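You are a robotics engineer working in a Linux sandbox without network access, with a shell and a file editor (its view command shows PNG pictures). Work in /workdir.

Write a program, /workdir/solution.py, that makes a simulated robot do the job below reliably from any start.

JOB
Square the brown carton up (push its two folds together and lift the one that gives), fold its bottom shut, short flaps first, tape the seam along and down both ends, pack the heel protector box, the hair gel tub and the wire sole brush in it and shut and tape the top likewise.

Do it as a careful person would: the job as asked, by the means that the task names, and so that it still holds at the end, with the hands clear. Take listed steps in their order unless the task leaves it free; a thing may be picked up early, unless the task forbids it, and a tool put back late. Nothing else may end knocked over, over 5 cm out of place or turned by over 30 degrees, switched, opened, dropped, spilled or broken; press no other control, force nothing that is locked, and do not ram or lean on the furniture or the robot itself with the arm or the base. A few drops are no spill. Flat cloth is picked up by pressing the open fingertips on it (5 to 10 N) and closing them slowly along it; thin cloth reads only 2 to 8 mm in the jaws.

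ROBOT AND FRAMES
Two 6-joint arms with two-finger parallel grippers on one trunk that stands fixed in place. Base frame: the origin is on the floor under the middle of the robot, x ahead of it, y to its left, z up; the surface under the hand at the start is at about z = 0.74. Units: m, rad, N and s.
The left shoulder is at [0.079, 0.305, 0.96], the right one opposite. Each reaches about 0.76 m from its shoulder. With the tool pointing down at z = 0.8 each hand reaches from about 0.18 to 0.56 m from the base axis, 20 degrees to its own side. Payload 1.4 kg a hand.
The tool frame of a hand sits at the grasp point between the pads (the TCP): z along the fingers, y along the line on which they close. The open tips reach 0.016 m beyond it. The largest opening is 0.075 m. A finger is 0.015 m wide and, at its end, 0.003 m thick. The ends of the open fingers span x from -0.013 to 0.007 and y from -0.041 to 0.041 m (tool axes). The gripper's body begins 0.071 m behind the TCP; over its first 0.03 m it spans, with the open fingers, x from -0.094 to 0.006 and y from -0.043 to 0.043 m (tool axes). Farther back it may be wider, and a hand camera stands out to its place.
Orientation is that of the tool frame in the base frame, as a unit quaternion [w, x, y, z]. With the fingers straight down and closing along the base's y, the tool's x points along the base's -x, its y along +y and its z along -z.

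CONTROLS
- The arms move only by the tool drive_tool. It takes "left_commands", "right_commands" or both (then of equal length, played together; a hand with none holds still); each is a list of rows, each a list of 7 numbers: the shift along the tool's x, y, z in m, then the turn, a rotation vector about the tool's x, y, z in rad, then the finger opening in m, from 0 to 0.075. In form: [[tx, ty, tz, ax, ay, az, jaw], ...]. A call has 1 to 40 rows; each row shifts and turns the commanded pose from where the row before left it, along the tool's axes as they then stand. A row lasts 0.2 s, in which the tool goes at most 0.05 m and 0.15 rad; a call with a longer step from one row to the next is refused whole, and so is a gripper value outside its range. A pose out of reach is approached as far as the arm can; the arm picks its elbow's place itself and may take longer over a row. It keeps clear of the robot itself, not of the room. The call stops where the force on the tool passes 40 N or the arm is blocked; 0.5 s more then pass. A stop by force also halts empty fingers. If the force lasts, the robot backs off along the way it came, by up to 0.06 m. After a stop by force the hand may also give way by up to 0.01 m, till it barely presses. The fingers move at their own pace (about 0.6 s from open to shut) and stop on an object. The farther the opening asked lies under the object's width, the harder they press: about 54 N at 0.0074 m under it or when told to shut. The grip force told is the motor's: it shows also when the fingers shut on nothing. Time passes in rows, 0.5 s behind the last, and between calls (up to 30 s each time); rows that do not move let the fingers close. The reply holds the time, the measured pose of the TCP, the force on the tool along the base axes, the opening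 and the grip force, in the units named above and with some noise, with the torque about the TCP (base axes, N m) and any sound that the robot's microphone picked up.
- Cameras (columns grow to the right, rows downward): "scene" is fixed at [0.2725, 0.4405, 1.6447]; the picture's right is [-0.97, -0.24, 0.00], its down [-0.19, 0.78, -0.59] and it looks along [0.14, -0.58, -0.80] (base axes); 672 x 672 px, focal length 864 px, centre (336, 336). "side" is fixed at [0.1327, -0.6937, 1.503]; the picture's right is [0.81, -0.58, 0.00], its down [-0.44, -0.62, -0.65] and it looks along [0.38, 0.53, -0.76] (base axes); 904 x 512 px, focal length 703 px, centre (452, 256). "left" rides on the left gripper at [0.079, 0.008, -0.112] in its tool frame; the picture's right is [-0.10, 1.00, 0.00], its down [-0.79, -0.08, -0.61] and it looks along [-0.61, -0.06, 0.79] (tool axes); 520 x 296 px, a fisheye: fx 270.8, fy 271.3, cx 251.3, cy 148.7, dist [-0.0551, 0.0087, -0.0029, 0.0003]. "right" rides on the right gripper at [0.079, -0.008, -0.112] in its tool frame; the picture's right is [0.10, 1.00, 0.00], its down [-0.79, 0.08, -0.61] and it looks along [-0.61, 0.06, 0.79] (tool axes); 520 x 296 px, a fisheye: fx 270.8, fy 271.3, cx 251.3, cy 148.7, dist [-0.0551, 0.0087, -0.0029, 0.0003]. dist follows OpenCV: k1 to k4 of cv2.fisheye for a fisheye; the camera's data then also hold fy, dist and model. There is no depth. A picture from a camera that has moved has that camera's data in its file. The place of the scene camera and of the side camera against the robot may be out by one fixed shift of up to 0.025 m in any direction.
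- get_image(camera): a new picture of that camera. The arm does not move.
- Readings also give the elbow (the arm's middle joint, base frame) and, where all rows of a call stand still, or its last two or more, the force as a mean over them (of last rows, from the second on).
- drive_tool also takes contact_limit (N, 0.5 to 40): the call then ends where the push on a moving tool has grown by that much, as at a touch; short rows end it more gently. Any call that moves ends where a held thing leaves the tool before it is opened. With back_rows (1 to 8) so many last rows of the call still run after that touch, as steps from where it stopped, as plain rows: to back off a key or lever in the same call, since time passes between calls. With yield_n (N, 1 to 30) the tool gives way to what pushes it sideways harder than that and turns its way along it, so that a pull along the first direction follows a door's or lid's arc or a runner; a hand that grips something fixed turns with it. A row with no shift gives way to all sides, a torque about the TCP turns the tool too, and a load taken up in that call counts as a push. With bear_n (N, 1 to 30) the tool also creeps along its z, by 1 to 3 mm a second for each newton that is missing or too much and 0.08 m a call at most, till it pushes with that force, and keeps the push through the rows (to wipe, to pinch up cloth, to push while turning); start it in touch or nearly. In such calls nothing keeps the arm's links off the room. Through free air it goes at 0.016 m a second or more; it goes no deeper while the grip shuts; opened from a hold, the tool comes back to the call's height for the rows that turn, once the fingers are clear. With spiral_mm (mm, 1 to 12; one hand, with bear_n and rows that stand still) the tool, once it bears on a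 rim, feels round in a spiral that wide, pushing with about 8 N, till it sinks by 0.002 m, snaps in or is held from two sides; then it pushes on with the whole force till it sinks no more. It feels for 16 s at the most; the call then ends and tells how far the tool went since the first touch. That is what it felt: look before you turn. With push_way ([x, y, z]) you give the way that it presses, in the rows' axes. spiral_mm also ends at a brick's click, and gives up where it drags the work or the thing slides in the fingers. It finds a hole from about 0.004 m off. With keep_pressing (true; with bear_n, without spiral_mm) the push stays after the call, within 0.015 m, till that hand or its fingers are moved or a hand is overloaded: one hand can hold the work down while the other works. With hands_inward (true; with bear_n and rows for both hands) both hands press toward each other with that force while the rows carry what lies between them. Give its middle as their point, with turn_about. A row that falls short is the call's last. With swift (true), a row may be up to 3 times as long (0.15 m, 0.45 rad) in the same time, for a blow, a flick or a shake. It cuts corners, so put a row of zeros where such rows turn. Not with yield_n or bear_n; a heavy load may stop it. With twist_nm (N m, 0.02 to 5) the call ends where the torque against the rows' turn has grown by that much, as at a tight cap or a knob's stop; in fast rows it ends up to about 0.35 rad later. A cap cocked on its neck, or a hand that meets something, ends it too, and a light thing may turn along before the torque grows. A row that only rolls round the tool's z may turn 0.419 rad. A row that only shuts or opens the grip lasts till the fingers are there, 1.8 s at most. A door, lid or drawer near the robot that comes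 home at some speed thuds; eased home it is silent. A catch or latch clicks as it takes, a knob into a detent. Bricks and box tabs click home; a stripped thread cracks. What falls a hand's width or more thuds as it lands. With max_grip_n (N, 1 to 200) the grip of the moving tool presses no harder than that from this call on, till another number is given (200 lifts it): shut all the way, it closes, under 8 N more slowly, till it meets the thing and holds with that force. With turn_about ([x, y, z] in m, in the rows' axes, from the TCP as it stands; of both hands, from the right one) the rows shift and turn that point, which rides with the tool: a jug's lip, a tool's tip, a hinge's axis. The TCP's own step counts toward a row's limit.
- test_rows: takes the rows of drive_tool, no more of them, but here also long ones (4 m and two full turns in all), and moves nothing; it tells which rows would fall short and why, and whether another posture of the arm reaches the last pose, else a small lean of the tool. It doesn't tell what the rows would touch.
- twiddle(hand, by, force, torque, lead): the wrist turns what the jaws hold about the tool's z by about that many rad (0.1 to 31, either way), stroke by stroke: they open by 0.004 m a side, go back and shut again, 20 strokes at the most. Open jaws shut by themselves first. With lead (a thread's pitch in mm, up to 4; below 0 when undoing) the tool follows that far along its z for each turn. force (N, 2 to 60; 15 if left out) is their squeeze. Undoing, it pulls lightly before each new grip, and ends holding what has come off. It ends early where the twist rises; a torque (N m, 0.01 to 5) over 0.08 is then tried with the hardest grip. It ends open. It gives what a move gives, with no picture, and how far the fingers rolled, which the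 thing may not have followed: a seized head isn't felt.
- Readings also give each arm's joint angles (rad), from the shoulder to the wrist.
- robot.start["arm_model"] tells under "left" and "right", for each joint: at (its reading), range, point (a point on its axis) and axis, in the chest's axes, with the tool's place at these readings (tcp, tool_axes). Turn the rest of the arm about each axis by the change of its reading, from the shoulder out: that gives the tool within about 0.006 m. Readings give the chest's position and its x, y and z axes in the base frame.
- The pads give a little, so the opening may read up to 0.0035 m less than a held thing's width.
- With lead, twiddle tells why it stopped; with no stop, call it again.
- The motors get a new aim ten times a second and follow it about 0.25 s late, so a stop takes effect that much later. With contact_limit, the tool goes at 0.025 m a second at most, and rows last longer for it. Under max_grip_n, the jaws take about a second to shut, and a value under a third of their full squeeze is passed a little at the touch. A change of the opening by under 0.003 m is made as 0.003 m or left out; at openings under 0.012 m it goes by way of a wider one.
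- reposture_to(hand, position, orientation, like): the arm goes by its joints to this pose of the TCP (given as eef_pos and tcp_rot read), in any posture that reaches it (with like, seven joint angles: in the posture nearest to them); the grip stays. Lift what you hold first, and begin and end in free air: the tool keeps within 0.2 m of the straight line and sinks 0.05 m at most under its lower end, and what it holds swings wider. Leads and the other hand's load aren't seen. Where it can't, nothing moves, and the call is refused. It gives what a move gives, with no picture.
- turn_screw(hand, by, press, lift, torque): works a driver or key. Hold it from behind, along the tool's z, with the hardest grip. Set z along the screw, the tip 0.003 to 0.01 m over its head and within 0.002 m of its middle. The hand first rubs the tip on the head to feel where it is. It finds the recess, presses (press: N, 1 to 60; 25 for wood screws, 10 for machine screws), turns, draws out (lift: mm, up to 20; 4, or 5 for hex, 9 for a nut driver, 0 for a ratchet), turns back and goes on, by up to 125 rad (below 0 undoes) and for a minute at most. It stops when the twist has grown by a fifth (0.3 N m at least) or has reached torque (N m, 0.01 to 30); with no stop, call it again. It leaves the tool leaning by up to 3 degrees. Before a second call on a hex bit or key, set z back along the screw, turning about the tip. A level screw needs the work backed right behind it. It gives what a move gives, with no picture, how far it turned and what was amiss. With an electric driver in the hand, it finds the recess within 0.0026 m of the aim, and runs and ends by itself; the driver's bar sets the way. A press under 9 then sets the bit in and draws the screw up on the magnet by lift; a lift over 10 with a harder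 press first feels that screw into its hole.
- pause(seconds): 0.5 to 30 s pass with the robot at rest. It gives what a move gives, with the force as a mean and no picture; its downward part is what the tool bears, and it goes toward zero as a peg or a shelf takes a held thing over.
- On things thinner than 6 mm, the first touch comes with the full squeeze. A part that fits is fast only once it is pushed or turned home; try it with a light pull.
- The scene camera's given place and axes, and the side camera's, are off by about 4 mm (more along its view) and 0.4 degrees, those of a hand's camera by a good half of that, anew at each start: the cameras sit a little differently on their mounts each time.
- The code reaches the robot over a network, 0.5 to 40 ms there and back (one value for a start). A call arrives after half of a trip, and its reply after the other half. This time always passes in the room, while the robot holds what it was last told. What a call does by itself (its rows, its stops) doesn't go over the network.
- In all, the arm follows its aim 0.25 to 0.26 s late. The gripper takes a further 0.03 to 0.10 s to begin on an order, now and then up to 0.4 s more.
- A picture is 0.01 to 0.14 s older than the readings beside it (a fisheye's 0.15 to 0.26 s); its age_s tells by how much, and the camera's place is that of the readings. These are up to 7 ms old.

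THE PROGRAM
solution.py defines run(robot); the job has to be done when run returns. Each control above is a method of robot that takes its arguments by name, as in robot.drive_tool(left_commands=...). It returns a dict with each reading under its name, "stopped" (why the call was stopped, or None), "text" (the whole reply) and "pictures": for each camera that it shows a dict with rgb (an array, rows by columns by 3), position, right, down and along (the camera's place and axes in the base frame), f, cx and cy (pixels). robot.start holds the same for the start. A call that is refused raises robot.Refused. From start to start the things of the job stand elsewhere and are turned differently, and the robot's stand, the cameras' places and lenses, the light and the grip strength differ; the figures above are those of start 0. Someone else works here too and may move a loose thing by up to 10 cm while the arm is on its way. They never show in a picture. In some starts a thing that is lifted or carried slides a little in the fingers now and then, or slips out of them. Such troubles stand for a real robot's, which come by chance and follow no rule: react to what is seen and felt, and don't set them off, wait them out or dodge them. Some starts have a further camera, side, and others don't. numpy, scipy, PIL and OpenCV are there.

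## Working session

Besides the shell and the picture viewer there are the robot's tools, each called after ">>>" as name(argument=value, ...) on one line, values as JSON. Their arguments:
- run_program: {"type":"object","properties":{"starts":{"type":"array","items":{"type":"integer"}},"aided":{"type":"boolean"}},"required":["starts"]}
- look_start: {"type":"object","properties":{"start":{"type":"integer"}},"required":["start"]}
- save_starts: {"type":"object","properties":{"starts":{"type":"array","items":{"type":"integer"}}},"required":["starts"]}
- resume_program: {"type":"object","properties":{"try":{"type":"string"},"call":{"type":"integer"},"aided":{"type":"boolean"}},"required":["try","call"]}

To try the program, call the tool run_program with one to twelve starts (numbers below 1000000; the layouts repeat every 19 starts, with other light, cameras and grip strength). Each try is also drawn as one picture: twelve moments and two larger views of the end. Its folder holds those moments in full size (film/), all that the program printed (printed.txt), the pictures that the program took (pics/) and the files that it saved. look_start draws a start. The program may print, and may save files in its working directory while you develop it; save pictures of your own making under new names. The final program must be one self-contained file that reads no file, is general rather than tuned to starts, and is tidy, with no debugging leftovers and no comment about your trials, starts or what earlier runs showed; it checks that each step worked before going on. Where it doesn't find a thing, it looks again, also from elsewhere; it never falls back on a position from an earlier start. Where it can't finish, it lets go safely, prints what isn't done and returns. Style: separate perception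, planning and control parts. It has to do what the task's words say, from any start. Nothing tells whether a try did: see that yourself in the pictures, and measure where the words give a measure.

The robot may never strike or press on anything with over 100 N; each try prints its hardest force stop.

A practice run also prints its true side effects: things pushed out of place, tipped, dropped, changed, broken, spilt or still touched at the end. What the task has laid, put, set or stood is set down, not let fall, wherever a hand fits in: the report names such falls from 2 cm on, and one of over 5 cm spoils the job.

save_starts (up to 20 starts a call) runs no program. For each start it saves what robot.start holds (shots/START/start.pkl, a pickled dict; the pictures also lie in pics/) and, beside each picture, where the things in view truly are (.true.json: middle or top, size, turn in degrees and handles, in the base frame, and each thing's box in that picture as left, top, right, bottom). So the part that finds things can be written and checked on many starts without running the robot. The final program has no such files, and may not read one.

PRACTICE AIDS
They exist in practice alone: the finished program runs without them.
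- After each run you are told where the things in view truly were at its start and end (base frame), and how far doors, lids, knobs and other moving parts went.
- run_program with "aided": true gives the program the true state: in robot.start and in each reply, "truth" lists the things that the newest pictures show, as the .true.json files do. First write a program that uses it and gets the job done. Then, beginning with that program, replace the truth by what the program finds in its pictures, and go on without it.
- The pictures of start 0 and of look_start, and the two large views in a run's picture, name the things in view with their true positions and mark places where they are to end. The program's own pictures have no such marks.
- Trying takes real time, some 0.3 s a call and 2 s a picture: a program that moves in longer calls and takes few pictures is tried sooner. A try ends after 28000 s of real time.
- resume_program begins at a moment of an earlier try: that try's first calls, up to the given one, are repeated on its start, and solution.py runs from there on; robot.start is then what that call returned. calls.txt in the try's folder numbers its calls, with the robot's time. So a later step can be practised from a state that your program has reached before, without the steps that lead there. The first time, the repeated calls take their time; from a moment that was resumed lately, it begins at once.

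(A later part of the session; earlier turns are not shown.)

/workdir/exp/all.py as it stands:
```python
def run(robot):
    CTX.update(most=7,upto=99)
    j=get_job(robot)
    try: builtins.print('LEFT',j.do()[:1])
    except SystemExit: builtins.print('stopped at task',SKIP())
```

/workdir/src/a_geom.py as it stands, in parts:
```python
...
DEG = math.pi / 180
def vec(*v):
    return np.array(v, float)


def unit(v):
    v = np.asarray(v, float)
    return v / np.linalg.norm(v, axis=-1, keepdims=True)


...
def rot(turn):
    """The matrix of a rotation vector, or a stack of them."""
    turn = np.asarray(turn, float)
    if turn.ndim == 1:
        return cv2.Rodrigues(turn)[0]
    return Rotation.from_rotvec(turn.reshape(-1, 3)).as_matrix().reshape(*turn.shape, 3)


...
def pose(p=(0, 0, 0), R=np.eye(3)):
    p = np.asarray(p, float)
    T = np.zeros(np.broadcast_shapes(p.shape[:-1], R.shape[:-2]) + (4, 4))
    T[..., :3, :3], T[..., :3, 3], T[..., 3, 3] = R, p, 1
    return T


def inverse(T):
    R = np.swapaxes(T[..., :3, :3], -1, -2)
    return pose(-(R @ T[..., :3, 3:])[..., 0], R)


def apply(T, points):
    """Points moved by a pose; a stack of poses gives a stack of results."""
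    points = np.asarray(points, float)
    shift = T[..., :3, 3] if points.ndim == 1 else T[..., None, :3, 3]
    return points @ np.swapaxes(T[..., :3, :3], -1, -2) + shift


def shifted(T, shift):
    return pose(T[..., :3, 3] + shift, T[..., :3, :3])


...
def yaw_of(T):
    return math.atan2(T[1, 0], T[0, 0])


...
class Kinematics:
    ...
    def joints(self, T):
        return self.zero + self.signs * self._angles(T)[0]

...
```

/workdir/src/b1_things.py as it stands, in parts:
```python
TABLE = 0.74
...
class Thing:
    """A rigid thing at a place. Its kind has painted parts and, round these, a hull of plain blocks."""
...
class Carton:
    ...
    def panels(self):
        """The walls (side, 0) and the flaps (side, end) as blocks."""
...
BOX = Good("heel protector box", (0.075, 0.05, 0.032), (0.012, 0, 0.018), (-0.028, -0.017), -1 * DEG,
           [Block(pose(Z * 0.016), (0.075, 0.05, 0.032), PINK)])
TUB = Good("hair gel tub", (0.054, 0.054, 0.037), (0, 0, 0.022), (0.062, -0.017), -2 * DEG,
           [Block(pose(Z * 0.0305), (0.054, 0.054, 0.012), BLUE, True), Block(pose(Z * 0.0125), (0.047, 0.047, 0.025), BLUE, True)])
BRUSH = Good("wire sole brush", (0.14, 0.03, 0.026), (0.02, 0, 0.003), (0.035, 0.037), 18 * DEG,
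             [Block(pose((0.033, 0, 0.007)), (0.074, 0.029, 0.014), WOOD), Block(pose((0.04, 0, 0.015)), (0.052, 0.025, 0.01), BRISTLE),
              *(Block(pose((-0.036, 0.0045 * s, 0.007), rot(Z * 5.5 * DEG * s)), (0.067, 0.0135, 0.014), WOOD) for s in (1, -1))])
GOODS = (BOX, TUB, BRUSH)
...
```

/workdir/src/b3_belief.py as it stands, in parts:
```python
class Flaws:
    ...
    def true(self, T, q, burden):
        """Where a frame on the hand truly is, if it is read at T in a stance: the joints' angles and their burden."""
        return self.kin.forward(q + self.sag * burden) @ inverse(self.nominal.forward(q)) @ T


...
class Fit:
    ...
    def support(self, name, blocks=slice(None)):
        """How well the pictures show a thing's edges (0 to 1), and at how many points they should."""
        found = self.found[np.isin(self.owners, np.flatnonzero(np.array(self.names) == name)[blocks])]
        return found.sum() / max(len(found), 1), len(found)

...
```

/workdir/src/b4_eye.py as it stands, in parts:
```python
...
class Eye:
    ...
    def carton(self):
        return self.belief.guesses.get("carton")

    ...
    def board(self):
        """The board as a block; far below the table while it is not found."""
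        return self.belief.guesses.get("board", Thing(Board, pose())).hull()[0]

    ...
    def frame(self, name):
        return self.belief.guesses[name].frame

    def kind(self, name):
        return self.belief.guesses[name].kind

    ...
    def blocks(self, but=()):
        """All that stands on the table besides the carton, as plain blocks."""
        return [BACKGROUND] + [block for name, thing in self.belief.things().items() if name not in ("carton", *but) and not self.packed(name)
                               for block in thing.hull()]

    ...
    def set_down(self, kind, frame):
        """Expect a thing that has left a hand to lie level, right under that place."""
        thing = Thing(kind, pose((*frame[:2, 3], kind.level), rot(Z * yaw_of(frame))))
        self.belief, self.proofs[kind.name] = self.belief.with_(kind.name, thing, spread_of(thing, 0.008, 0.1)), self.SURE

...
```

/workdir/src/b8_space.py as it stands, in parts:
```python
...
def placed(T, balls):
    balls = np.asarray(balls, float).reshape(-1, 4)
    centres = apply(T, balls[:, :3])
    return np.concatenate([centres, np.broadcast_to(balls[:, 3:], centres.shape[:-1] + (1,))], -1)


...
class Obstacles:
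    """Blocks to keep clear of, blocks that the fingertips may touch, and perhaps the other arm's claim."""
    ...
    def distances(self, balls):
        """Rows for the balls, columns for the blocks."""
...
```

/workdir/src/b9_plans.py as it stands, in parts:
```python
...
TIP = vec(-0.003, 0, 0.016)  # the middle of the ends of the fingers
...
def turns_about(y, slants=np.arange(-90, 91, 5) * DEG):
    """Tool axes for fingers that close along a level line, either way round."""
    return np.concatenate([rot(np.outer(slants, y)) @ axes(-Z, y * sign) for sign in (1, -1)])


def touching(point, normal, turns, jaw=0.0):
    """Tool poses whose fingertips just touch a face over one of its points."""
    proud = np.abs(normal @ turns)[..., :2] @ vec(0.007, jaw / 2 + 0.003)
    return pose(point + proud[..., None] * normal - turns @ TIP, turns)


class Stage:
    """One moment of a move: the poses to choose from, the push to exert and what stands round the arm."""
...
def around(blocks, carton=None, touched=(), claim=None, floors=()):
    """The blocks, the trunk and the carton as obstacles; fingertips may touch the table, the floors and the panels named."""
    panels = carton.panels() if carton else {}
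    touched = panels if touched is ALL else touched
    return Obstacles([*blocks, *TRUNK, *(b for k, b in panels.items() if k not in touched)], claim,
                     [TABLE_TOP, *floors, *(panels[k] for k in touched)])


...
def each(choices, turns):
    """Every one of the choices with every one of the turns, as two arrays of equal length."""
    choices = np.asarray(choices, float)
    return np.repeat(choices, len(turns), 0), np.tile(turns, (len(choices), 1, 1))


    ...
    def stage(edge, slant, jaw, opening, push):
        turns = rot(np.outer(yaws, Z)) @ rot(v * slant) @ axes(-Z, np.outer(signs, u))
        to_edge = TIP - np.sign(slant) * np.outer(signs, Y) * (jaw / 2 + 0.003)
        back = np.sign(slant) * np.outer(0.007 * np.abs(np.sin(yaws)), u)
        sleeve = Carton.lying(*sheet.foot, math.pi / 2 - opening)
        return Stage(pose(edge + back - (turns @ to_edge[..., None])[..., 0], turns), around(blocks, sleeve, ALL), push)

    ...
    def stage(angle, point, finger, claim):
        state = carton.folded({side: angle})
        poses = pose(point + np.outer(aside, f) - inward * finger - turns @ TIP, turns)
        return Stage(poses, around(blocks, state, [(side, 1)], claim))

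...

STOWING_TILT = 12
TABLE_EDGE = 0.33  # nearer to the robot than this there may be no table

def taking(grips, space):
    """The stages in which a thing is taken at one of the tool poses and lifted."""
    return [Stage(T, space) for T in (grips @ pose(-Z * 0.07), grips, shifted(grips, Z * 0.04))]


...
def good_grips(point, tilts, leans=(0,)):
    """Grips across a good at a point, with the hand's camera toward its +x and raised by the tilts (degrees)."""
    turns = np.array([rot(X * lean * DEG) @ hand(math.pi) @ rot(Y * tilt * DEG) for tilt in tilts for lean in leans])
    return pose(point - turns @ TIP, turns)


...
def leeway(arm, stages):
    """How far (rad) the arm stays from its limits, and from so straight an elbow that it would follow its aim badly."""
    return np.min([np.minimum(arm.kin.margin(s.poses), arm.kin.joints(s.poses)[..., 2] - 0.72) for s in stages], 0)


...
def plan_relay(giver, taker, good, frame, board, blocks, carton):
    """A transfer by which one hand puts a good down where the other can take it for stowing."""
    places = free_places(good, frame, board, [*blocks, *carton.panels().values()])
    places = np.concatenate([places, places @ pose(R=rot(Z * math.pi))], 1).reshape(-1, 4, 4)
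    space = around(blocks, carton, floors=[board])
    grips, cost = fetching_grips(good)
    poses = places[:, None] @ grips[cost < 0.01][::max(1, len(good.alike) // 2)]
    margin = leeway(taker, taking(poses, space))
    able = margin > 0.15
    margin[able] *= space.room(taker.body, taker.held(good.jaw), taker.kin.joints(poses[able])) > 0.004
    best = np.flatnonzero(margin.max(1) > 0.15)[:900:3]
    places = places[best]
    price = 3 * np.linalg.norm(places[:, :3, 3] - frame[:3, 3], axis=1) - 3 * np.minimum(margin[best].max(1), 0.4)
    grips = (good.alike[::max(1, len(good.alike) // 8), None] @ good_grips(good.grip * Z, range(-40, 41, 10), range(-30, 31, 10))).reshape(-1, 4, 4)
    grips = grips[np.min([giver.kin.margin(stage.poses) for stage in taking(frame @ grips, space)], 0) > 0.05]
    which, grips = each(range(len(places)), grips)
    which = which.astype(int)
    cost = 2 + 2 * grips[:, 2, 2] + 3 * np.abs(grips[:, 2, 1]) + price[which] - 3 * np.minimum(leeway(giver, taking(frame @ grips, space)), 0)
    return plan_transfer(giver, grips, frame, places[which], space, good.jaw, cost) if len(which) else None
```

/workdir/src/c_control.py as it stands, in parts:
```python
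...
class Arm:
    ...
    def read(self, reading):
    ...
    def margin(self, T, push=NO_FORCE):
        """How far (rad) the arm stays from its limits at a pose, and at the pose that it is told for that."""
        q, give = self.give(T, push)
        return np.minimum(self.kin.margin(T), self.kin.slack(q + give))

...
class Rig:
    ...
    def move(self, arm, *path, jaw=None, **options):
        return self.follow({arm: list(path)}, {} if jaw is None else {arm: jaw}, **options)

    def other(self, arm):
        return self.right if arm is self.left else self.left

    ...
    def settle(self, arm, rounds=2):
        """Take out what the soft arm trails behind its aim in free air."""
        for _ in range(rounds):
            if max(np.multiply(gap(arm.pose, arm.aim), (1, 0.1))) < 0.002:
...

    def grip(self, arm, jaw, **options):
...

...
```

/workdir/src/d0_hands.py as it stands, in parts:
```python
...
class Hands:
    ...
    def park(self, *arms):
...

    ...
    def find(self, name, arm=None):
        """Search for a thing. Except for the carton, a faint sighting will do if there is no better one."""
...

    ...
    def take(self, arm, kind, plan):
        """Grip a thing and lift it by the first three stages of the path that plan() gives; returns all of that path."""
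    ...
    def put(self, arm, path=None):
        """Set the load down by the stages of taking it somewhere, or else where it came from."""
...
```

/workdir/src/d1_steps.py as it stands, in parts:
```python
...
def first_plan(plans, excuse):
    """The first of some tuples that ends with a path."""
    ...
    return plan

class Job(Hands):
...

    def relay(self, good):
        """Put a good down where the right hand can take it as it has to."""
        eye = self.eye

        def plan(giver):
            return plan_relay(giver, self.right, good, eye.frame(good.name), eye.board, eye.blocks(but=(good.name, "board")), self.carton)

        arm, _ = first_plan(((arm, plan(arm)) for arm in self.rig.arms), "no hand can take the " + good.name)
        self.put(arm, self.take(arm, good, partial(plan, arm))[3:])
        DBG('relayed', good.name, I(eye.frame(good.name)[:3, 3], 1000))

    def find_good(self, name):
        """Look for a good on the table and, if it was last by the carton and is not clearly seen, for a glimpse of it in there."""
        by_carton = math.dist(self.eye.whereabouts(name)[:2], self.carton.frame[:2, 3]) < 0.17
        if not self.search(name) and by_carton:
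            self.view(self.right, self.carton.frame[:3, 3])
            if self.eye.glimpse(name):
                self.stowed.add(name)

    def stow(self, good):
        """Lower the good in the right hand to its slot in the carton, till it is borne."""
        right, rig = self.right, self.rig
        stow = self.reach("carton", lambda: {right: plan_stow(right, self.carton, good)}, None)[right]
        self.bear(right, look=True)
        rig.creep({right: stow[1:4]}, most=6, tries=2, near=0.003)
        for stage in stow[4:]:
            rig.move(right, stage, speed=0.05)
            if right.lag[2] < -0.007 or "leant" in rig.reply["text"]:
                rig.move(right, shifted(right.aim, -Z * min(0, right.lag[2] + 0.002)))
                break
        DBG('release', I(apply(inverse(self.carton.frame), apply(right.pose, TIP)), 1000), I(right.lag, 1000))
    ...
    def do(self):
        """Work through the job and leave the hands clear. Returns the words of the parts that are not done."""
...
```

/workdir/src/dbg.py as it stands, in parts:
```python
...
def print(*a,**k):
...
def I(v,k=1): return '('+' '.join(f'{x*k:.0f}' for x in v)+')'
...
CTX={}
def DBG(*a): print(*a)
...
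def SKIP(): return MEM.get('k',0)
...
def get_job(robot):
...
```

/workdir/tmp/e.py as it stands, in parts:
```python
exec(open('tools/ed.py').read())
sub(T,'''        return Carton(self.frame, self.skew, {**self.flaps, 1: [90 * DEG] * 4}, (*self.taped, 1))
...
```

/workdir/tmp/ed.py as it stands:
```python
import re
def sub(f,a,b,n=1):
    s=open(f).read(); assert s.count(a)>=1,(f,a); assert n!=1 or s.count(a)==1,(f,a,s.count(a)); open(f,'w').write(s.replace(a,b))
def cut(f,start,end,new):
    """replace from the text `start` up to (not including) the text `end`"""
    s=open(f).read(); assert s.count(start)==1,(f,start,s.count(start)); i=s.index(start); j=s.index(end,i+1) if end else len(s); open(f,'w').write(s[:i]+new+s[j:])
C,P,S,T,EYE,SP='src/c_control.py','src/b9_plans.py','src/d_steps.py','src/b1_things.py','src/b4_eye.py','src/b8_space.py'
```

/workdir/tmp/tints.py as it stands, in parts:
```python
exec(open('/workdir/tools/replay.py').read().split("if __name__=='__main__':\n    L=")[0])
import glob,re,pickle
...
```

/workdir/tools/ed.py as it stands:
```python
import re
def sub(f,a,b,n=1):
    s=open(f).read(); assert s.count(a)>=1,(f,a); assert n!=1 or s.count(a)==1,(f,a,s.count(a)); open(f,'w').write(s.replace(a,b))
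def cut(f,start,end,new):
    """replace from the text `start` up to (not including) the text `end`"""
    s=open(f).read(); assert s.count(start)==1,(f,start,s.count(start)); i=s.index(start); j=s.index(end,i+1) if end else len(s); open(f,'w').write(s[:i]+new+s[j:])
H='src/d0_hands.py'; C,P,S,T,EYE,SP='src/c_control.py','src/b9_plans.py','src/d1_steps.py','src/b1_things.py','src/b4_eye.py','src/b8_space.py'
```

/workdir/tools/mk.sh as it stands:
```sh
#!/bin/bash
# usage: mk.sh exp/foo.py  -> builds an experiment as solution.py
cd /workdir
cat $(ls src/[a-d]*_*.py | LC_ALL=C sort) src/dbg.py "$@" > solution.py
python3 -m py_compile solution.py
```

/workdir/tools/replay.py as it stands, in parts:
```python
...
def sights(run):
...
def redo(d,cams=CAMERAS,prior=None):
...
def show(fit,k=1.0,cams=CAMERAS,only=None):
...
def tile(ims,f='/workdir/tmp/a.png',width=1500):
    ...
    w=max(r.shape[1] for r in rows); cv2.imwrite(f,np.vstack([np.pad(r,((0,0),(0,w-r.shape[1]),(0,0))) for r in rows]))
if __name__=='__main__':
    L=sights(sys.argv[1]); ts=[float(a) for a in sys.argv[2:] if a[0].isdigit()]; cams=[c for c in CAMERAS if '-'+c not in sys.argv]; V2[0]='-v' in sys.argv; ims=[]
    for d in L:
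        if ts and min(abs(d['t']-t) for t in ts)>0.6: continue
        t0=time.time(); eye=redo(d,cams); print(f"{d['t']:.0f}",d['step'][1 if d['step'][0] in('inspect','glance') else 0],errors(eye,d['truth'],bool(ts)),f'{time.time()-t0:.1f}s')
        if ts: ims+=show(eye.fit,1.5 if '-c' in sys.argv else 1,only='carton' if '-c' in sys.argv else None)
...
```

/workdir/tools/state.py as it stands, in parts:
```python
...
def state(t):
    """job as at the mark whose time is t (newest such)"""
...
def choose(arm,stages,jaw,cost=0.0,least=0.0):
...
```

```bash
cd /workdir && python3 tools/replay.py 113_start97 2>/dev/null | tail -1 >/dev/null; cat > tmp/v.py <<'EOF'
exec(open('/workdir/tools/replay.py').read().split("if __name__=='__main__':\n    L=")[0])
S=sights(sys.argv[1]); name=[k.name for k in (Gun,*GOODS,Board) if sys.argv[2] in k.name][0]; ims=[]
for t in sys.argv[3:]:
    d=min(S,key=lambda d:abs(d['t']-float(t))); eye=redo(d)
    print(d['t'],eye.kind(name).size,I(eye.frame(name)[:3,3],1000),round(yaw_of(eye.frame(name))/DEG),np.round(eye.fit.support(name),2))
    for im in show(eye.fit,3,only=name): im=np.ascontiguousarray(im[:500,:700]); cv2.putText(im,f"{d['t']:.0f}",(3,14),0,0.5,(0,255,255),1); ims.append(im)
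tile(ims,width=1400)
EOF
python3 tmp/v.py 113_start97 wire 727 732 751; grep -n "class Good" -A75 src/b1_things.py
```

```text
727.4 [0.14  0.03  0.026] (656 200 749) -99 [  0.59 214.  ]
731.5 [0.14  0.03  0.026] (656 200 749) -99 [  0.49 234.  ]
751.2 [0.14  0.03  0.026] (688 193 748) -100 [  0.6 169. ]
236:class Good:
237-    """A thing to be packed: origin in the middle of its underside, x along its length.
238-
239-    The fingertips take it at grip. In the carton they set it down at slot, with the hand leaning so far to the near side.
240-    """
241-
242-    level, squeeze, weight, heavy_at = TABLE + 0.004, 12, 0.5, vec(0, 0, 0.01)
243-
244-    def __init__(self, name, size, grip, slot, lean, parts, fallen=False):
245-        self.name, self.size, self.grip, self.slot, self.lean = name, vec(*size), vec(*grip), vec(*slot), lean
246-        self.parts, self.hull, self.fallen = parts, [Block(pose(Z * size[2] / 2), size)], fallen
247-        ways = 24 if math.isclose(size[0], size[1]) else 2
248-        self.alike = pose(R=rot(np.outer(np.arange(ways) * 2 * math.pi / ways, Z)))  # turns that leave its outline the same
249-        self.girth, self.jaw = size[1], min(0.075, size[1] + 0.026)
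250-        reach = (size[0] - size[1]) / 2
251-        self.balls = np.array([(x, 0, size[2] / 2, 0.6 * max(size[1:])) for x in np.linspace(-reach, reach, 5)])
252-
253-    def rolled(self, degrees):
254-        """The same good after a fall, in which it has rolled about its length. Where it is taller, it is gripped farther from its middle."""
255-        turn = rot(X * degrees * DEG)
256-        size = np.abs(turn) @ self.size
257-        motion = pose(Z * size[2] / 2, turn) @ pose(-Z * self.size[2] / 2)
258-        grip = self.grip * (size[2] / self.size[2], 1, 1)
259-        return Good(self.name, size, grip, self.slot, self.lean, [part.moved(motion) for part in self.parts], True)
260-
261-
262-# Nothing tall may lie at the left end of the carton, where a flap is bent far in.
263-BOX = Good("heel protector box", (0.075, 0.05, 0.032), (0.012, 0, 0.018), (-0.028, -0.017), -1 * DEG,
264-           [Block(pose(Z * 0.016), (0.075, 0.05, 0.032), PINK)])
265-TUB = Good("hair gel tub", (0.054, 0.054, 0.037), (0, 0, 0.022), (0.062, -0.017), -2 * DEG,
266-           [Block(pose(Z * 0.0305), (0.054, 0.054, 0.012), BLUE, True), Block(pose(Z * 0.0125), (0.047, 0.047, 0.025), BLUE, True)])
267-BRUSH = Good("wire sole brush", (0.14, 0.03, 0.026), (0.02, 0, 0.003), (0.035, 0.037), 18 * DEG,
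268-             [Block(pose((0.033, 0, 0.007)), (0.074, 0.029, 0.014), WOOD), Block(pose((0.04, 0, 0.015)), (0.052, 0.025, 0.01), BRISTLE),
269-              *(Block(pose((-0.036, 0.0045 * s, 0.007), rot(Z * 5.5 * DEG * s)), (0.067, 0.0135, 0.014), WOOD) for s in (1, -1))])
270-GOODS = (BOX, TUB, BRUSH)
271-FALLEN = {good.name: [good.rolled(degrees) for degrees in ways] for good, ways in zip(GOODS, ((0, 90), (0, 90, 180), (0, 90, 180, 270)))}
272-FALLEN[Gun.name] = [Gun, FlippedGun]
```

View /workdir/tmp/a.png

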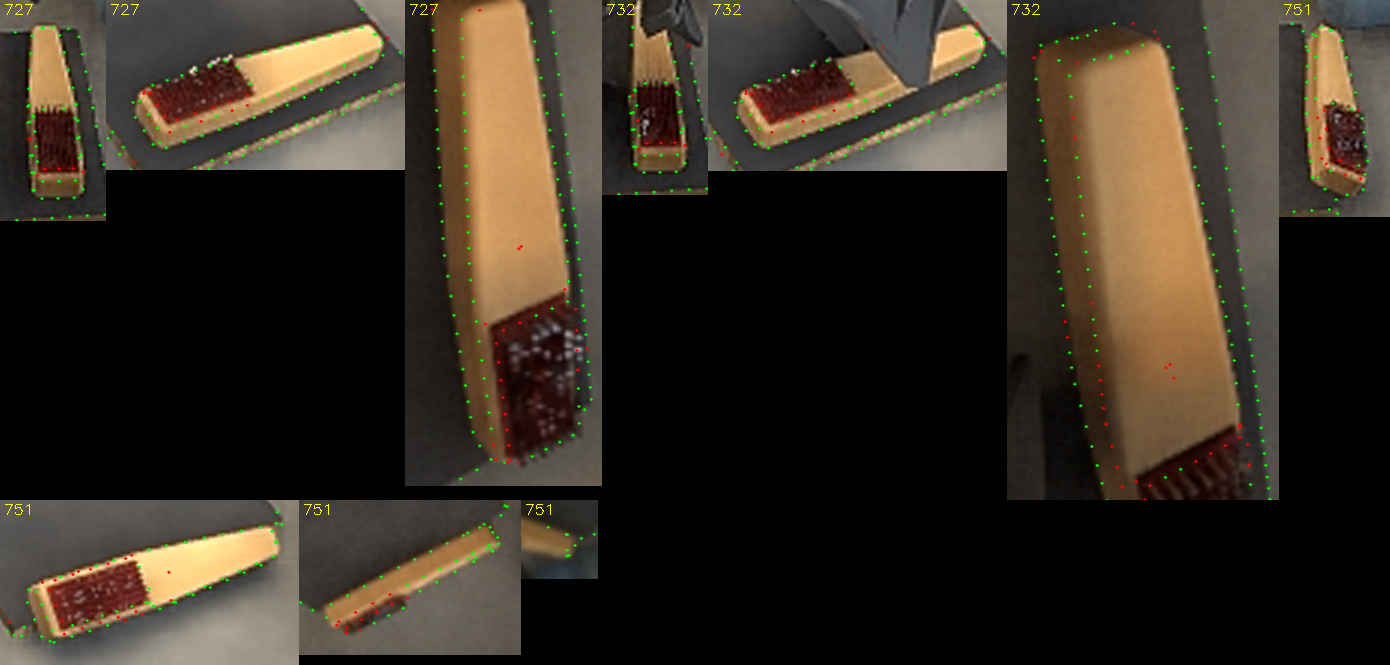

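```bash
cd /workdir && cat > tmp/far.py <<'EOF'
import json,glob,math
for s in range(19):
    T={}
    for f in glob.glob(f'shots/{s}/pics/*.true.json')+glob.glob(f'shots/{s}/*.true.json'):
        d=json.load(open(f)); d=d if isinstance(d,list) else d.get('things',d)
        for t in d: T[t['name']]=t
    row=[]
    for n in ('heel protector box','hair gel tub','wire sole brush','red tape gun'):
        if n not in T: row.append('   ?   '); continue
        t=T[n]; c=t.get('centre') or t.get('middle'); y0=-0.3 if 'gun' in n else 0.3
        r=math.hypot(c[0]-0.06,c[1]-y0); a=(t['yaw']-math.degrees(math.atan2(c[1]-y0,c[0]-0.06))+90)%180-90
        row.append(f"({c[0]:.2f},{c[1]:5.2f}) r{r:.2f} a{a:4.0f}")
    print(s,' | '.join(row))
EOF
python3 tmp/far.py; grep -l "took wire" runs/*_start2/dev.txt runs/*_start21/dev.txt runs/*_start40/dev.txt 2>/dev/null | xargs grep -H "wire"; grep -n "class Board" -A8 src/b1_things.py; grep -n "BACKGROUND" -B1 -A6 src/b8_space.py | head -50; grep -n "def plan_nudge" -B28 -A22 src/b9_plans.py
```

```text
0 (0.33, 0.10) r0.33 a  52 | (0.41, 0.04) r0.43 a  48 | (0.38,-0.04) r0.47 a  56 | (0.46,-0.67) r0.55 a  48
1 (0.44, 0.25) r0.39 a  55 | (0.34, 0.26) r0.29 a  52 | (0.32, 0.34) r0.26 a  32 |    ?   
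2 (0.50, 0.19) r0.45 a -79 | (0.58, 0.25) r0.52 a  90 | (0.66, 0.20) r0.60 a -89 |    ?   
3 (0.40, 0.23) r0.35 a -42 | (0.37, 0.13) r0.35 a -29 | (0.28, 0.12) r0.29 a -22 | (0.35,-0.50) r0.35 a  28
4 (0.33, 0.15) r0.30 a  42 | (0.40, 0.09) r0.40 a  42 | (0.38, 0.00) r0.43 a  50 |    ?   
5 (0.30, 0.10) r0.31 a -45 | (0.37, 0.17) r0.34 a -65 | (0.45, 0.13) r0.43 a -68 | (0.42,-0.52) r0.42 a  17
6 (0.48, 0.19) r0.44 a -52 | (0.44, 0.11) r0.42 a -42 | (0.35, 0.11) r0.34 a -39 | (0.44,-0.60) r0.48 a  18
7 (0.44, 0.01) r0.48 a  50 | (0.36, 0.07) r0.38 a  46 | (0.39, 0.16) r0.36 a  29 |    ?   
8 (0.52, 0.12) r0.49 a  24 | (0.45, 0.20) r0.40 a  14 | (0.49, 0.28) r0.43 a  -0 |    ?   
9 (0.49, 0.17) r0.45 a -64 | (0.42, 0.09) r0.42 a -54 | (0.34, 0.12) r0.33 a -55 |    ?   
10 (0.37, 0.09) r0.37 a -89 | (0.47, 0.10) r0.45 a  80 | (0.51, 0.02) r0.53 a  83 |    ?   
11 (0.53, 0.17) r0.49 a -19 | (0.54, 0.07) r0.53 a -11 | (0.46, 0.03) r0.48 a  -6 |    ?   
12 (0.48, 0.13) r0.45 a  13 | (0.53, 0.04) r0.53 a  17 | (0.47,-0.03) r0.53 a  24 |    ?   
13 (0.39, 0.05) r0.42 a -30 | (0.44, 0.14) r0.42 a -47 | (0.53, 0.13) r0.50 a -53 |    ?   
14 (0.39, 0.14) r0.36 a  49 | (0.30, 0.19) r0.26 a  46 | (0.31, 0.27) r0.25 a  23 |    ?   
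15 (0.57, 0.17) r0.52 a  86 | (0.47, 0.14) r0.44 a  90 | (0.42, 0.21) r0.37 a  81 |    ?   
16 (0.42, 0.19) r0.38 a -64 | (0.49, 0.27) r0.43 a -79 | (0.57, 0.24) r0.52 a -79 | (0.55,-0.50) r0.53 a  29
17 (0.24, 0.21) r0.20 a -60 | (0.31, 0.28) r0.25 a -85 | (0.39, 0.24) r0.33 a -82 | (0.38,-0.53) r0.39 a  29
18 (0.45, 0.09) r0.44 a -65 | (0.37, 0.04) r0.41 a -55 | (0.29, 0.08) r0.32 a -56 | (0.42,-0.55) r0.44 a  13
229:class Board:
230-    """What the goods lie on."""
231-
232-    name, level, fallen = "board", TABLE, False
233-    parts = hull = [Block(pose(Z * 0.004), (0.17, 0.22, 0.008), SLATE)]
234-
235-
236-class Good:
237-    """A thing to be packed: origin in the middle of its underside, x along its length.
99-    """The back of the table, where other things may stand, brought as near as some balls leave room for."""
100:    low = balls[balls[..., 2] - balls[..., 3] < TABLE + BACKGROUND.half[2] + 0.03]
101-    front = max([0.57, *(low[:, 0] + low[:, 3])]) + 0.03
102:    return Block(pose((front + BACKGROUND.half[0], 0, TABLE)), 2 * BACKGROUND.half)
103-
104-
105-def find_route(body, held, obstacles, start, goal, wanted=0.03):
106-    """Postures that lead from one posture to another with room to spare, or None."""
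107-    kin = body.kin
108-    low, high = np.minimum(kin.limits[:, 0] + 0.1, np.minimum(start, goal)), np.maximum(kin.limits[:, 1] - 0.1, np.maximum(start, goal))
257-            return path
258-    return None
259-
260-
261-def pushing_frame(carton, side):
262-    """A frame in the middle of a wall that rises from the table: x along the table, y outward, z up."""
263-    wall = carton.wall(side)
264-    along = unit(np.cross(wall[:3, 1], Z))
265-    return pose(wall[:3, 3], np.column_stack([along, np.cross(Z, along), Z]))
266-
267-
268-def pushed(carton, side, aside, distance):
269-    """The carton after a push on a wall, so far beside the wall's middle."""
270-    swing = -aside / (0.0078 if carton.upright else 0.005)
271-    turn = swing * distance / (1 + abs(swing * aside))
272-    pivot = carton.frame[:3, 3] + pushing_frame(carton, side)[:3, 0] / swing
273-    return carton.moved(turn_about(pivot, Z * turn) @ carton.frame)
274-
275-
276-def pushes_toward(carton, goal):
277-    """The pushes that bring the carton nearer to a frame, the best first."""
278-    spans = {side: carton.span(side) for side in (LEFT, NEAR, RIGHT)} if carton.upright else dict.fromkeys((LEFT, RIGHT), 2 * Carton.HINGE[0])
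279-    pushes = [(side, share * span, distance) for side, span in spans.items()
280-              for share in (-0.37, -0.15, 0.15, 0.37) for distance in np.arange(0.015, 0.11, 0.015)]
281-    rated = sorted((amiss(pushed(carton, *push).frame, goal), push) for push in pushes)
282-    return [push for left_over, push in rated if left_over < amiss(carton.frame, goal)]
283-
284-
285:def plan_nudge(arm, carton, side, aside, distance, blocks, claim):
286-    """A path for a fingertip that gives such a push."""
287-    states = [pushed(carton, side, aside, d) for d in np.linspace(0, distance, 5)]
288-    if not passes(carton, [state.frame for state in states], blocks):
289-        return None
290-    stages = []
291-    for state, off in [(states[0], 0.025), (states[0], 0.012), *((state, 0) for state in states), (states[-1], 0.025)]:
292-        face = pushing_frame(state, side)
293-        stages.append(Stage(touching(apply(face, (aside, Carton.CARD + off, -0.01)), face[:3, 1], TURNS), around(blocks, state, [(side, 0)], claim)))
294-    return choose(arm, stages, SHUT, 1 + TURNS[:, :, 2] @ pushing_frame(states[2], side)[:3, 1], 0.004)
295-
296-
297-def plan_clasp(left, right, carton, goal, blocks):
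298-    """Paths for two hands that clasp the standing carton by its end walls and lay it on its far side.
299-
300-    Only the pads grip the card, so each hand is open across a near corner, with the end of its outer pad on the wall.
301-    The carton is turned only part way in the air, and then rolled on over its edge.
302-    """
303-    edge = vec(0, Carton.WIDTH / 2 + Carton.CARD, -Carton.HINGE[1] - Carton.FLAP)
304-    landing = [shifted(goal @ turn_about(edge, X * a * DEG), -Z * 0.004) for a in (28, 19, 10, 0)]
305-    turning = [blend(carton.frame, landing[0], s) for s in np.linspace(0, 1, 6)]
306-    places = [carton.frame, *(shifted(T, Z * (TABLE + 0.018 - apply(T, edge)[2])) for T in turning), *landing]
307-    if not passes(carton, places, blocks):
```

```bash
cd /workdir && sed -n 1,98p src/b8_space.py; cat tools/state.py | head -60
```

```text
# =============================================================================
# Planning: the room that the arms need
# =============================================================================

class Body:
    """The links and the hand of one arm as balls: rows of x, y, z and radius."""

    UPRIGHT = vec(0, 0, math.pi / 2, 0, math.pi / 2, 0)
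    # Link, and the ball's place ahead of and above the shoulder in the upright posture.
    LINKS = [(0, -0.02, -0.055, 0.06), (0, 0, 0, 0.05), (1, 0, 0.09, 0.04), (1, 0, 0.18, 0.04), (1, 0, 0.264, 0.052), (2, 0.05, 0.315, 0.048),
             (2, 0.11, 0.324, 0.036), (2, 0.155, 0.324, 0.036), (2, 0.2, 0.324, 0.036), (2, 0.245, 0.324, 0.046),
             (3, 0.315, 0.372, 0.038), (4, 0.319, 0.324, 0.038)]
    PALM = ([(-0.044, 0, -0.128, 0.033), (0.08, 0, -0.114, 0.018), (0.045, 0, -0.12, 0.008), (0.015, 0, -0.125, 0.008)]
            + [(x, y, -0.084, 0.019) for x in (-0.077, -0.044, -0.011) for y in (-0.026, 0, 0.026)]
            + [(-0.088, y, -0.076, 0.009) for y in (-0.037, -0.012, 0.012, 0.037)])
    FINGER = np.array([(-0.003, 0.002, 0.011, 0.005), (-0.0035, 0.0025, 0.0055, 0.006), (-0.004, 0.003, 0.0, 0.007),
                       (-0.006, 0.004, -0.0075, 0.008), (-0.008, 0.005, -0.015, 0.009), (-0.0085, 0.006, -0.024, 0.01),
                       (-0.009, 0.007, -0.033, 0.011), (-0.026, 0.007, -0.036, 0.011), (-0.0105, 0.008, -0.045, 0.012),
                       (-0.012, 0.009, -0.056, 0.013), (-0.04, 0.009, -0.056, 0.013), (-0.068, 0.009, -0.06, 0.013)])
    FIXED = 2  # so many of the first balls stay where they are
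    ENDS = 14  # so many of the last balls are the slim ends of the two fingers
    # The robot keeps its links and its hand so much farther from the other arm.
    GUARD = vec(*[0.008] * 10, 0.026, 0.01), np.full(len(PALM) + 2 * len(FINGER), -0.005)

    def __init__(self, kin):
        self.kin = self.nominal = kin
        back = [inverse(T) for T in kin.frames(self.UPRIGHT)]
        shoulder = apply(inverse(back[0]), kin.points[1])
        self.owner = [link[0] for link in self.LINKS]
        self.centres = np.array([(*apply(back[i], shoulder + vec(x, 0, z)), 1) for i, x, z, _ in self.LINKS])
        self.radii = [link[3] for link in self.LINKS]

    def hand(self, jaw):
        fingers = np.stack([(self.FINGER + vec(0, jaw / 2, 0, 0)) * vec(1, s, 1, 1) for s in (1, -1)], 1)
        return np.vstack([self.PALM, fingers[::-1].reshape(-1, 4)])

    def balls(self, q, held, kin=None):
        """The arm's balls in a posture, followed by those that ride on the tool."""
        frames = (kin or self.kin).frames(q)
        links = (frames[..., self.owner, :, :] @ self.centres[:, :, None])[..., 0]
        links[..., 3] = self.radii
        return np.concatenate([links, placed(frames[..., -1, :, :] @ self.kin.home, held)], -2)

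    def reckoned(self, q, held):
        """The balls that the robot itself keeps off the other arm in a posture told; it knows of no flaws and no cargo."""
        links, hand = self.GUARD
        balls = self.balls(q, held, self.nominal)
        balls[..., 3] += np.concatenate([links, np.full(len(held) - len(hand), -1), hand])
        return balls


def placed(T, balls):
    balls = np.asarray(balls, float).reshape(-1, 4)
    centres = apply(T, balls[:, :3])
    return np.concatenate([centres, np.broadcast_to(balls[:, 3:], centres.shape[:-1] + (1,))], -1)


def apart(a, b):
    """The least distance between two sets of balls."""
    p, q = a[..., :3], b[..., :3]
    squares = (p * p).sum(-1)[..., None] + (q * q).sum(-1)[..., None, :] - 2 * p @ np.swapaxes(q, -1, -2)
    return (np.sqrt(np.maximum(squares, 0)) - a[..., :, None, 3] - b[..., None, :, 3]).min((-1, -2))


class Obstacles:
    """Blocks to keep clear of, blocks that the fingertips may touch, and perhaps the other arm's claim."""

    ARM_GAP = 0.006

    def __init__(self, blocks, claim=None, touched=()):
        self.count = len(blocks)
        blocks = [*blocks, *touched]
        back = inverse(np.array([b.frame for b in blocks]))
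        self.turns, self.shifts = back[:, :3, :3].reshape(-1, 3).T, back[:, :3, 3].ravel()
        self.halves = np.array([b.half for b in blocks]).ravel()
        self.claim = claim

    def distances(self, balls):
        """Rows for the balls, columns for the blocks."""
        d = np.abs(balls[..., :3] @ self.turns + self.shifts) - self.halves
        x, y, z = d[..., 0::3], d[..., 1::3], d[..., 2::3]
        outside = np.sqrt(np.maximum(x, 0) ** 2 + np.maximum(y, 0) ** 2 + np.maximum(z, 0) ** 2)
        d = outside + np.minimum(np.maximum(np.maximum(x, y), z), 0) - balls[..., 3:]
        d[..., -Body.ENDS:, self.count:] = np.inf
        return d

    def room(self, body, held, q, give=0.0):
        """How far an arm stays from all this in a posture, in which its joints give way by so much."""
        balls = body.balls(q, held)
        room = self.distances(balls[..., Body.FIXED:, :]).min((-1, -2))
        if self.claim is None:
            return room
        return np.minimum(room, np.minimum(apart(balls, self.claim[0]), apart(body.reckoned(q + give, held), self.claim[1])) - self.ARM_GAP)


def background(balls):
exec(open('/workdir/tools/layouts.py').read().split("if __name__")[0])
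import time
class Rb: start=start(0)
def state(t):
    """job as at the mark whose time is t (newest such)"""
    f=max((f for f in glob.glob('/workdir/states/*.pkl') if abs(float(os.path.basename(f).split('_')[0])-t)<0.051),key=os.path.getmtime)
    d=pload(f); rig=Rig(Rb); MEM.clear(); MEM.update(d['mem'])
    for a,v in zip(rig.arms,d['arms']): a.__dict__.update(v); a.body=Body(a.flaws.nominal); a.kin=a.body.kin=a.flaws.kin; a.pose=a.aim.copy(); a.width=a.jaw
    eye=DevEye(rig); j=Job(rig,eye); CTX.update(rig=rig,eye=eye,job=j); j.__dict__.update(MEM.get('job',{})); return j
_choose=choose
VERB=[0]
def choose(arm,stages,jaw,cost=0.0,least=0.0):
    p=_choose(arm,stages,jaw,cost,least)
    if p is None and VERB[0]: print(arm.side); why(arm,stages,jaw,1)
    return p
```

```bash
cd /workdir && grep -n "^BACKGROUND\|^TABLE_TOP" src/*.py && python3 - <<'EOF'
exec(open('tools/ed.py').read())
sub(P,'''    grips = (good.alike[::max(1, len(good.alike) // 8), None] @ good_grips(good.grip * Z, range(-40, 41, 10), range(-30, 31, 10))).reshape(-1, 4, 4)
    grips = grips[np.min([giver.kin.margin(stage.poses) for stage in taking(frame @ grips, space)], 0) > 0.05]
''','''    grips = good_grips(good.grip * Z, range(-40, 41, 10), np.linspace(-good.most_lean, good.most_lean, 5))
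    grips = (good.alike[::max(1, len(good.alike) // 8), None] @ grips).reshape(-1, 4, 4)
    grips = grips[leeway(giver, taking(frame @ grips, space)) > -0.1]
''')
s=open(P).read()
s+='''

def plan_rake(arm, good, frame, blocks, board, carton):
    """A path for slightly open fingers that hook behind a good which lies too far off, and draw it nearer.

    A long good is hooked toward the end that leads, so that it swings into line with the arm.
    """
    lower = [board] if frame[2, 3] < TABLE + board.half[2] else []
    hull = Thing(good, frame).hull()
    outline = placed(frame, [(x * good.size[0], y * good.size[1], 0.006, 0) for x in (-0.5, 0, 0.5) for y in (-0.5, 0.5)])
    free, beside = around(blocks, carton, floors=[board]), around([*blocks, *hull], carton, floors=[board])
    for aside in (0, 20, -20, 40, -40, 60, -60):
        way = rot(Z * aside * DEG) @ unit((arm.kin.base - frame[:3, 3]) * (1, 1, 0))
        swept = outline + np.outer(np.arange(1, 5) * 0.02, (*way, 0))[:, None]
        if Obstacles([*blocks, *lower, *carton.panels().values()]).distances(swept).min() < 0.004:
            continue
        lead = math.copysign(good.size[0] - good.size[1], way @ frame[:3, 0]) / 4
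        behind, turns = each(np.arange(0.03, 0.11, 0.008)[:, None], turns_about(np.cross(Z, way)))
        hook = apply(frame, (lead, 0, good.grip[2] / 2))
        stages = [Stage(touching(hook - way * behind + Z * height, Z, turns), beside) for height in (0.06, 0)]
        stages += [Stage(touching(hook + way * (far - behind / 2) + Z * height, Z, turns), free) for far, height in ((0.06, 0), (0.05, 0.06))]
        path = choose(arm, stages, RAKING_JAW, np.where(leeway(arm, stages) > 0, 10 * behind[:, 0] + turns[:, 2, 2], np.inf), 0.004)
        if path:
            return path
    return None
'''
open(P,'w').write(s)
sub(P,"STOWING_TILT = 12\n","STOWING_TILT, RAKING_JAW = 12, 0.028\n")
sub(T,'''        reach = (size[0] - size[1]) / 2
''','''        # Degrees by which the hand may lean, before its lower finger stands on the table and the upper one passes over.
        self.most_lean = min(22, math.asin(min(1, (grip[2] + 0.003) / (self.jaw / 2))) / DEG)
        reach = (size[0] - size[1]) / 2
''')
cut(S,'    def relay(self, good):','    def find_good(','''    def relay(self, good):
        """Put a good down where the right hand can take it as it has to, or else draw it to where that can be done."""
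        eye = self.eye

        def plan(giver):
            return plan_relay(giver, self.right, good, eye.frame(good.name), eye.board, eye.blocks(but=(good.name, "board")), self.carton)

        arm = next(filter(plan, self.rig.arms), None)
        if arm is None:
            return self.rake(good)
        self.put(arm, self.take(arm, good, partial(plan, arm))[3:])
        DBG('relayed', good.name, I(eye.frame(good.name)[:3, 3], 1000))

    def rake(self, good):
        eye, rig = self.eye, self.rig

        def plan(arm):
            return plan_rake(arm, good, eye.frame(good.name), eye.blocks(but=(good.name, "board")), eye.board, self.carton)

        arm, _ = first_plan(((arm, plan(arm)) for arm in rig.arms), "no hand reaches the " + good.name)
        self.park(rig.other(arm))
        path = self.reach(good.name, lambda: {arm: plan(arm)}, RAKING_JAW)[arm]
        rig.move(arm, path[1], speed=0.06)
        rig.settle(arm)
        rig.move(arm, *path[2:], speed=0.04)
        eye.set_down(good, shifted(eye.frame(good.name), unit(path[2][0][:3, 3] - path[1][0][:3, 3]) * 0.05))
        self.find(good.name, arm)
        DBG('raked', good.name, I(eye.frame(good.name)[:3, 3], 1000), yaw_of(eye.frame(good.name)) / DEG)

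''')
EOF
tools/mk.sh exp/all.py; cat > tmp/rk.py <<'EOF'
exec(open('/workdir/tools/state.py').read())
j=state(719.9); L,R=j.rig.arms; eye=j.eye
B=eye.board; print(I(B.frame[:3,3],1000))
def desc(g,f,arm,p):
    T=inverse(f)@p[1][0]; return f"{arm.side} lean{math.degrees(math.asin(T[2,1])):.0f} slant{math.degrees(math.acos(-T[2,2])):.0f} elbow{min(arm.kin.joints(s[0])[2] for s in p[:3]):.2f} {arm.note}"
for g,x,y,z,yaw in ((BRUSH,656,200,748,-99),(BRUSH,690,192,740,-100),(BRUSH,600,200,748,-99),(BRUSH,570,240,748,-86),(BRUSH,510,20,748,51),(BRUSH,530,130,748,-73),(BRUSH,600,200,748,-50),(BRUSH,640,200,748,-20),(TUB,582,246,748,0),(TUB,640,246,748,0),(TUB,680,246,748,0),(BOX,570,170,748,72),(BOX,640,170,748,72),(BOX,600,-500,740,72),(BRUSH,650,-500,740,72)):
    f=pose(vec(x,y,z)/1000,rot(Z*yaw*DEG)); bl=eye.blocks(but=(BRUSH.name,'board')); t0=time.time(); out='none'
    for arm in (L,R):
        p=plan_relay(arm,R,g,f,B,bl,j.carton)
        if p: out='relay '+desc(g,f,arm,p); break
    else:
        for arm in (L,R):
            p=plan_rake(arm,g,f,bl,B,j.carton)
            if p: out='rake '+desc(g,f,arm,p)+str([I(apply(s[0],TIP),1000) for s in p[1:3]]); break
    print(g.name[:4],x,y,yaw,round(g.most_lean),out,round(time.time()-t0,1))
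EOF
python3 tmp/rk.py
```

```text
src/b1_things.py:39:TABLE_TOP = Block(pose((0.73, 0, TABLE - 0.05)), (1.0, 2.4, 0.1))
src/b1_things.py:40:BACKGROUND = Block(pose((0.95, 0, TABLE)), (0.4, 2.4, 0.54))  # the back of the table is left to the other things on it
(575 209 744)
wire 656 200 -99 12 rake left lean-0 slant50 elbow0.85 (0.55, 0.0093, 0.0093)['(721 217 755)', '(632 232 755)'] 0.3
wire 690 192 -100 12 none 0.2
wire 600 200 -99 12 relay left lean12 slant16 elbow0.84 (0.51, 0.036, 0.04) 0.2
wire 570 240 -86 12 relay left lean-6 slant6 elbow0.99 (0.35, 0.04, 0.0476) 0.3
wire 510 20 51 12 relay left lean-6 slant12 elbow0.72 (0.32, 0.0432, 0.0432) 0.3
wire 530 130 -73 12 relay left lean0 slant10 elbow0.77 (0.3, 0.0472, 0.0488) 0.3
wire 600 200 -50 12 relay left lean0 slant30 elbow1.02 (0.72, 0.0476, 0.0476) 0.2
wire 640 200 -20 12 relay left lean0 slant30 elbow0.81 (0.51, 0.0476, 0.0476) 0.2
hair 582 246 0 22 relay left lean0 slant20 elbow1.00 (0.67, 0.0678, 0.0678) 0.6
hair 640 246 0 22 relay left lean0 slant30 elbow0.86 (0.56, 0.0666, 0.0666) 0.4
hair 680 246 0 22 relay left lean0 slant40 elbow0.91 (0.61, 0.0503, 0.0503) 0.2
heel 570 170 72 22 relay left lean-11 slant15 elbow1.00 (0.32, 0.0527, 0.0543) 0.3
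heel 640 170 72 22 relay left lean22 slant24 elbow0.78 (0.4, 0.0415, 0.043) 0.2
heel 600 -500 72 22 relay right lean11 slant11 elbow0.81 (0.36, 0.0265, 0.0542) 0.6
wire 650 -500 72 12 rake right lean-0 slant45 elbow0.86 (0.56, 0.0144, 0.0144)['(717 -494 746)', '(631 -465 746)'] 0.3
```

```bash
cd /workdir && cat exp/r.py; echo ----; cat exp/all.py; echo ----; cat tools/mk.sh; grep -n "def SKIP\|def PASSED\|def MARK\|def begin\|def setup\|def WHERE" -A14 src/dbg.py | head -110
```

```text
def run(robot):
    CTX.update(most=3,upto=99)
    j=get_job(robot); j.eye.kinds['gun']=FALLEN['gun']
    try: builtins.print('LEFT',j.do()[:1])
    except SystemExit: builtins.print('stopped at task',SKIP())
----
def run(robot):
    CTX.update(most=7,upto=99)
    j=get_job(robot)
    try: builtins.print('LEFT',j.do()[:1])
    except SystemExit: builtins.print('stopped at task',SKIP())
----
#!/bin/bash
# usage: mk.sh exp/foo.py  -> builds an experiment as solution.py
cd /workdir
cat $(ls src/[a-d]*_*.py | LC_ALL=C sort) src/dbg.py "$@" > solution.py
python3 -m py_compile solution.py
217:def MARK():
218-    j=CTX['job']; MEM['job']={k:v for k,v in j.__dict__.items() if k in ('homes','surveyed','torn','squeezes','stowed','places','sealed')}
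219-    if not j.loads and MEM.get('at')!=(CTX['rig'].robot.n,MEM.get('k')): CTX['eye'].save(); MEM['at']=(CTX['rig'].robot.n+1,MEM.get('k')); mark(CTX['rig'])
220:def SKIP(): return MEM.get('k',0)
221:def PASSED():
222-    MEM['k']=SKIP()+1
223-    if SKIP()>=CTX.get('upto',99): raise SystemExit
224:def WHERE(e):
225-    import traceback
226-    print('   @t%s'%CTX['rig'].reply['time_s'],'>'.join(f.name for f in traceback.extract_tb(e.__traceback__) if f.name not in ('achieve','<lambda>','in_place')),'' if not isinstance(e,OutOfReach) else e)
227-    if not isinstance(e,Trouble): print('BUG',traceback.format_exc())
228-    MEM['woes']=MEM.get('woes',0)+1; CTX['woes']=CTX.get('woes',0)+1
229-    if CTX['woes']>CTX.get('most',99): raise SystemExit
230-def SHOW(tag):
231-    rig=CTX['rig']; th=things(rig.reply)
232-    c=true_carton(th); old=CTX['eye'].carton
233-    if c is not None and old is not None: c=named_like(c,CTX.get('R',old.frame[:3,:3])); CTX['R']=c.frame[:3,:3]
234-    print(f'[{tag}]',cs(c).replace('z(0 0 100)','').replace('-0 ','0 ').replace('-0)','0)').replace('z(0 0 100)','').split(' -(')[0] if c else '?')
235-def get_job(robot):
236-    rig=get_rig(robot); eye=DevEye(rig); j=Job(rig,eye); CTX.update(rig=rig,eye=eye,job=j); j.__dict__.update(MEM.get('job',{}))
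237-    if 'eye' in MEM: eye.look()
238-    return j
```

```bash
cd /workdir && cat > exp/r.py <<'EOF'
def run(robot):
    j=get_job(robot); CTX.update(most=3,upto=SKIP()+1)
    if SKIP()==3: j.torn=True
    try: builtins.print('LEFT',j.do()[:1])
    except SystemExit: builtins.print('stopped at task',SKIP())
EOF
tools/mk.sh exp/r.py
```

```text
(no output)
```

>>> resume_program(try="113_start97", call=567, aided=true)

```text
start 97: the program ran to its end; ended at 721 s after 5 calls; force stops 0; side effects: none; picture: runs/114_start97/film.png
truly, at the start (base frame, m): brown carton middle [0.501, -0.06, 0.742], turned -72.0 degrees; heel protector box middle [0.501, 0.189, 0.764], turned -93.0 degrees; brown carton inside top [0.461, -0.073, 0.808], turned -72.0 degrees; hair gel tub middle [0.582, 0.246, 0.766], turned -96.0 degrees; wire sole brush middle [0.656, 0.198, 0.761], turned -99.0 degrees; brown carton front bottom flap middle [0.424, -0.086, 0.742], turned to 0.0 degrees (shut 90.0, open 0.0); brown carton left bottom flap middle [0.417, -0.051, 0.748], turned to 0.0 degrees (shut 90.0, open 0.0); brown carton back bottom flap middle [0.464, -0.209, 0.75], turned to 0.0 degrees (shut 90.0, open 0.0); brown carton right bottom flap middle [0.479, -0.241, 0.744], turned to -0.0 degrees (shut 90.0, open 0.0); brown carton left wall middle [0.491, -0.027, 0.748], turned to 2.0 degrees (shut 90.0, open 0.0); goods board middle [0.575, 0.207, 0.744], turned -96.0 degrees; brown carton back wall middle [0.542, -0.184, 0.75], turned to 178.0 degrees (shut 90.0, open 0.0); brown carton right wall middle [0.553, -0.217, 0.744], turned to 2.0 degrees (shut 90.0, open 0.0); brown carton left top flap middle [0.564, -0.003, 0.748], turned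 to 0.0 degrees (shut 90.0, open 0.0); brown carton front top flap middle [0.579, -0.035, 0.742], turned to 0.0 degrees (shut 90.0, open 0.0); brown carton back top flap middle [0.619, -0.159, 0.75], turned to 0.0 degrees (shut 90.0, open 0.0)
truly, at the end (base frame, m): brown carton middle [0.52, -0.197, 0.79], turned -55.0 degrees; heel protector box middle [0.452, -0.232, 0.762], turned -56.0 degrees; brown carton inside top [0.465, -0.235, 0.748], turned -55.0 degrees; hair gel tub middle [0.491, -0.294, 0.766], turned -165.0 degrees; wire sole brush middle [0.656, 0.198, 0.761], turned -99.0 degrees; brown carton back top flap middle [0.41, -0.273, 0.871], turned to 0.3 degrees (shut 90.0, open 0.0); brown carton left top flap middle [0.407, -0.152, 0.867], turned to 0.0 degrees (shut 90.0, open 0.0); brown carton front top flap middle [0.523, -0.195, 0.871], turned to -6.9 degrees (shut 90.0, open 0.0); brown carton right top flap middle [0.523, -0.32, 0.867], turned to -1.2 degrees (shut 90.0, open 0.0); brown carton back wall middle [0.41, -0.273, 0.79], turned to 90.2 degrees (shut 90.0, open 0.0); brown carton left wall middle [0.407, -0.151, 0.79], turned to 89.8 degrees (shut 90.0, open 0.0); brown carton right wall middle [0.522, -0.319, 0.79], turned to 89.8 degrees (shut 90.0, open 0.0); brown carton back bottom flap middle [0.437, -0.254, 0.742], turned to 89.9 degrees (shut 90.0, open 0.0); brown carton left bottom flap middle [0.426, -0.179, 0.746], turned to 89.7 degrees (shut 90.0, open 0.0); brown carton front bottom flap middle [0.492, -0.216, 0.742], turned to 90.0 degrees (shut 90.0, open 0.0); brown carton right bottom flap middle [0.504, -0.292, 0.746], turned to 89.7 degrees (shut 90.0, open 0.0)
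truly, parts that move: brown carton front bottom flap turns from 90 (shut) to 0 (open) degrees: 0 at the start, 0 to 90.3 on the way, 90 at the end; brown carton left bottom flap turns from 90 (shut) to 0 (open) degrees: 0 at the start, -23.3 to 158.5 on the way, 89.7 at the end; brown carton back bottom flap turns from 90 (shut) to 0 (open) degrees: 0 at the start, -19.5 to 90.4 on the way, 89.9 at the end; brown carton right bottom flap turns from 90 (shut) to 0 (open) degrees: -0 at the start, -1.9 to 101 on the way, 89.7 at the end; brown carton left wall turns from 90 (shut) to 0 (open) degrees: 2 at the start, 2 to 134.6 on the way, 89.8 at the end; brown carton back wall turns from 90 (shut) to 0 (open) degrees: 178 at the start, 45.4 to 178 on the way, 90.2 at the end; brown carton right wall turns from 90 (shut) to 0 (open) degrees: 2 at the start, 2 to 134.6 on the way, 89.8 at the end; brown carton left top flap turns from 90 (shut) to 0 (open) degrees: 0 at the start, 0 to 0 on the way, 0 at the end
stopped at task 7
```

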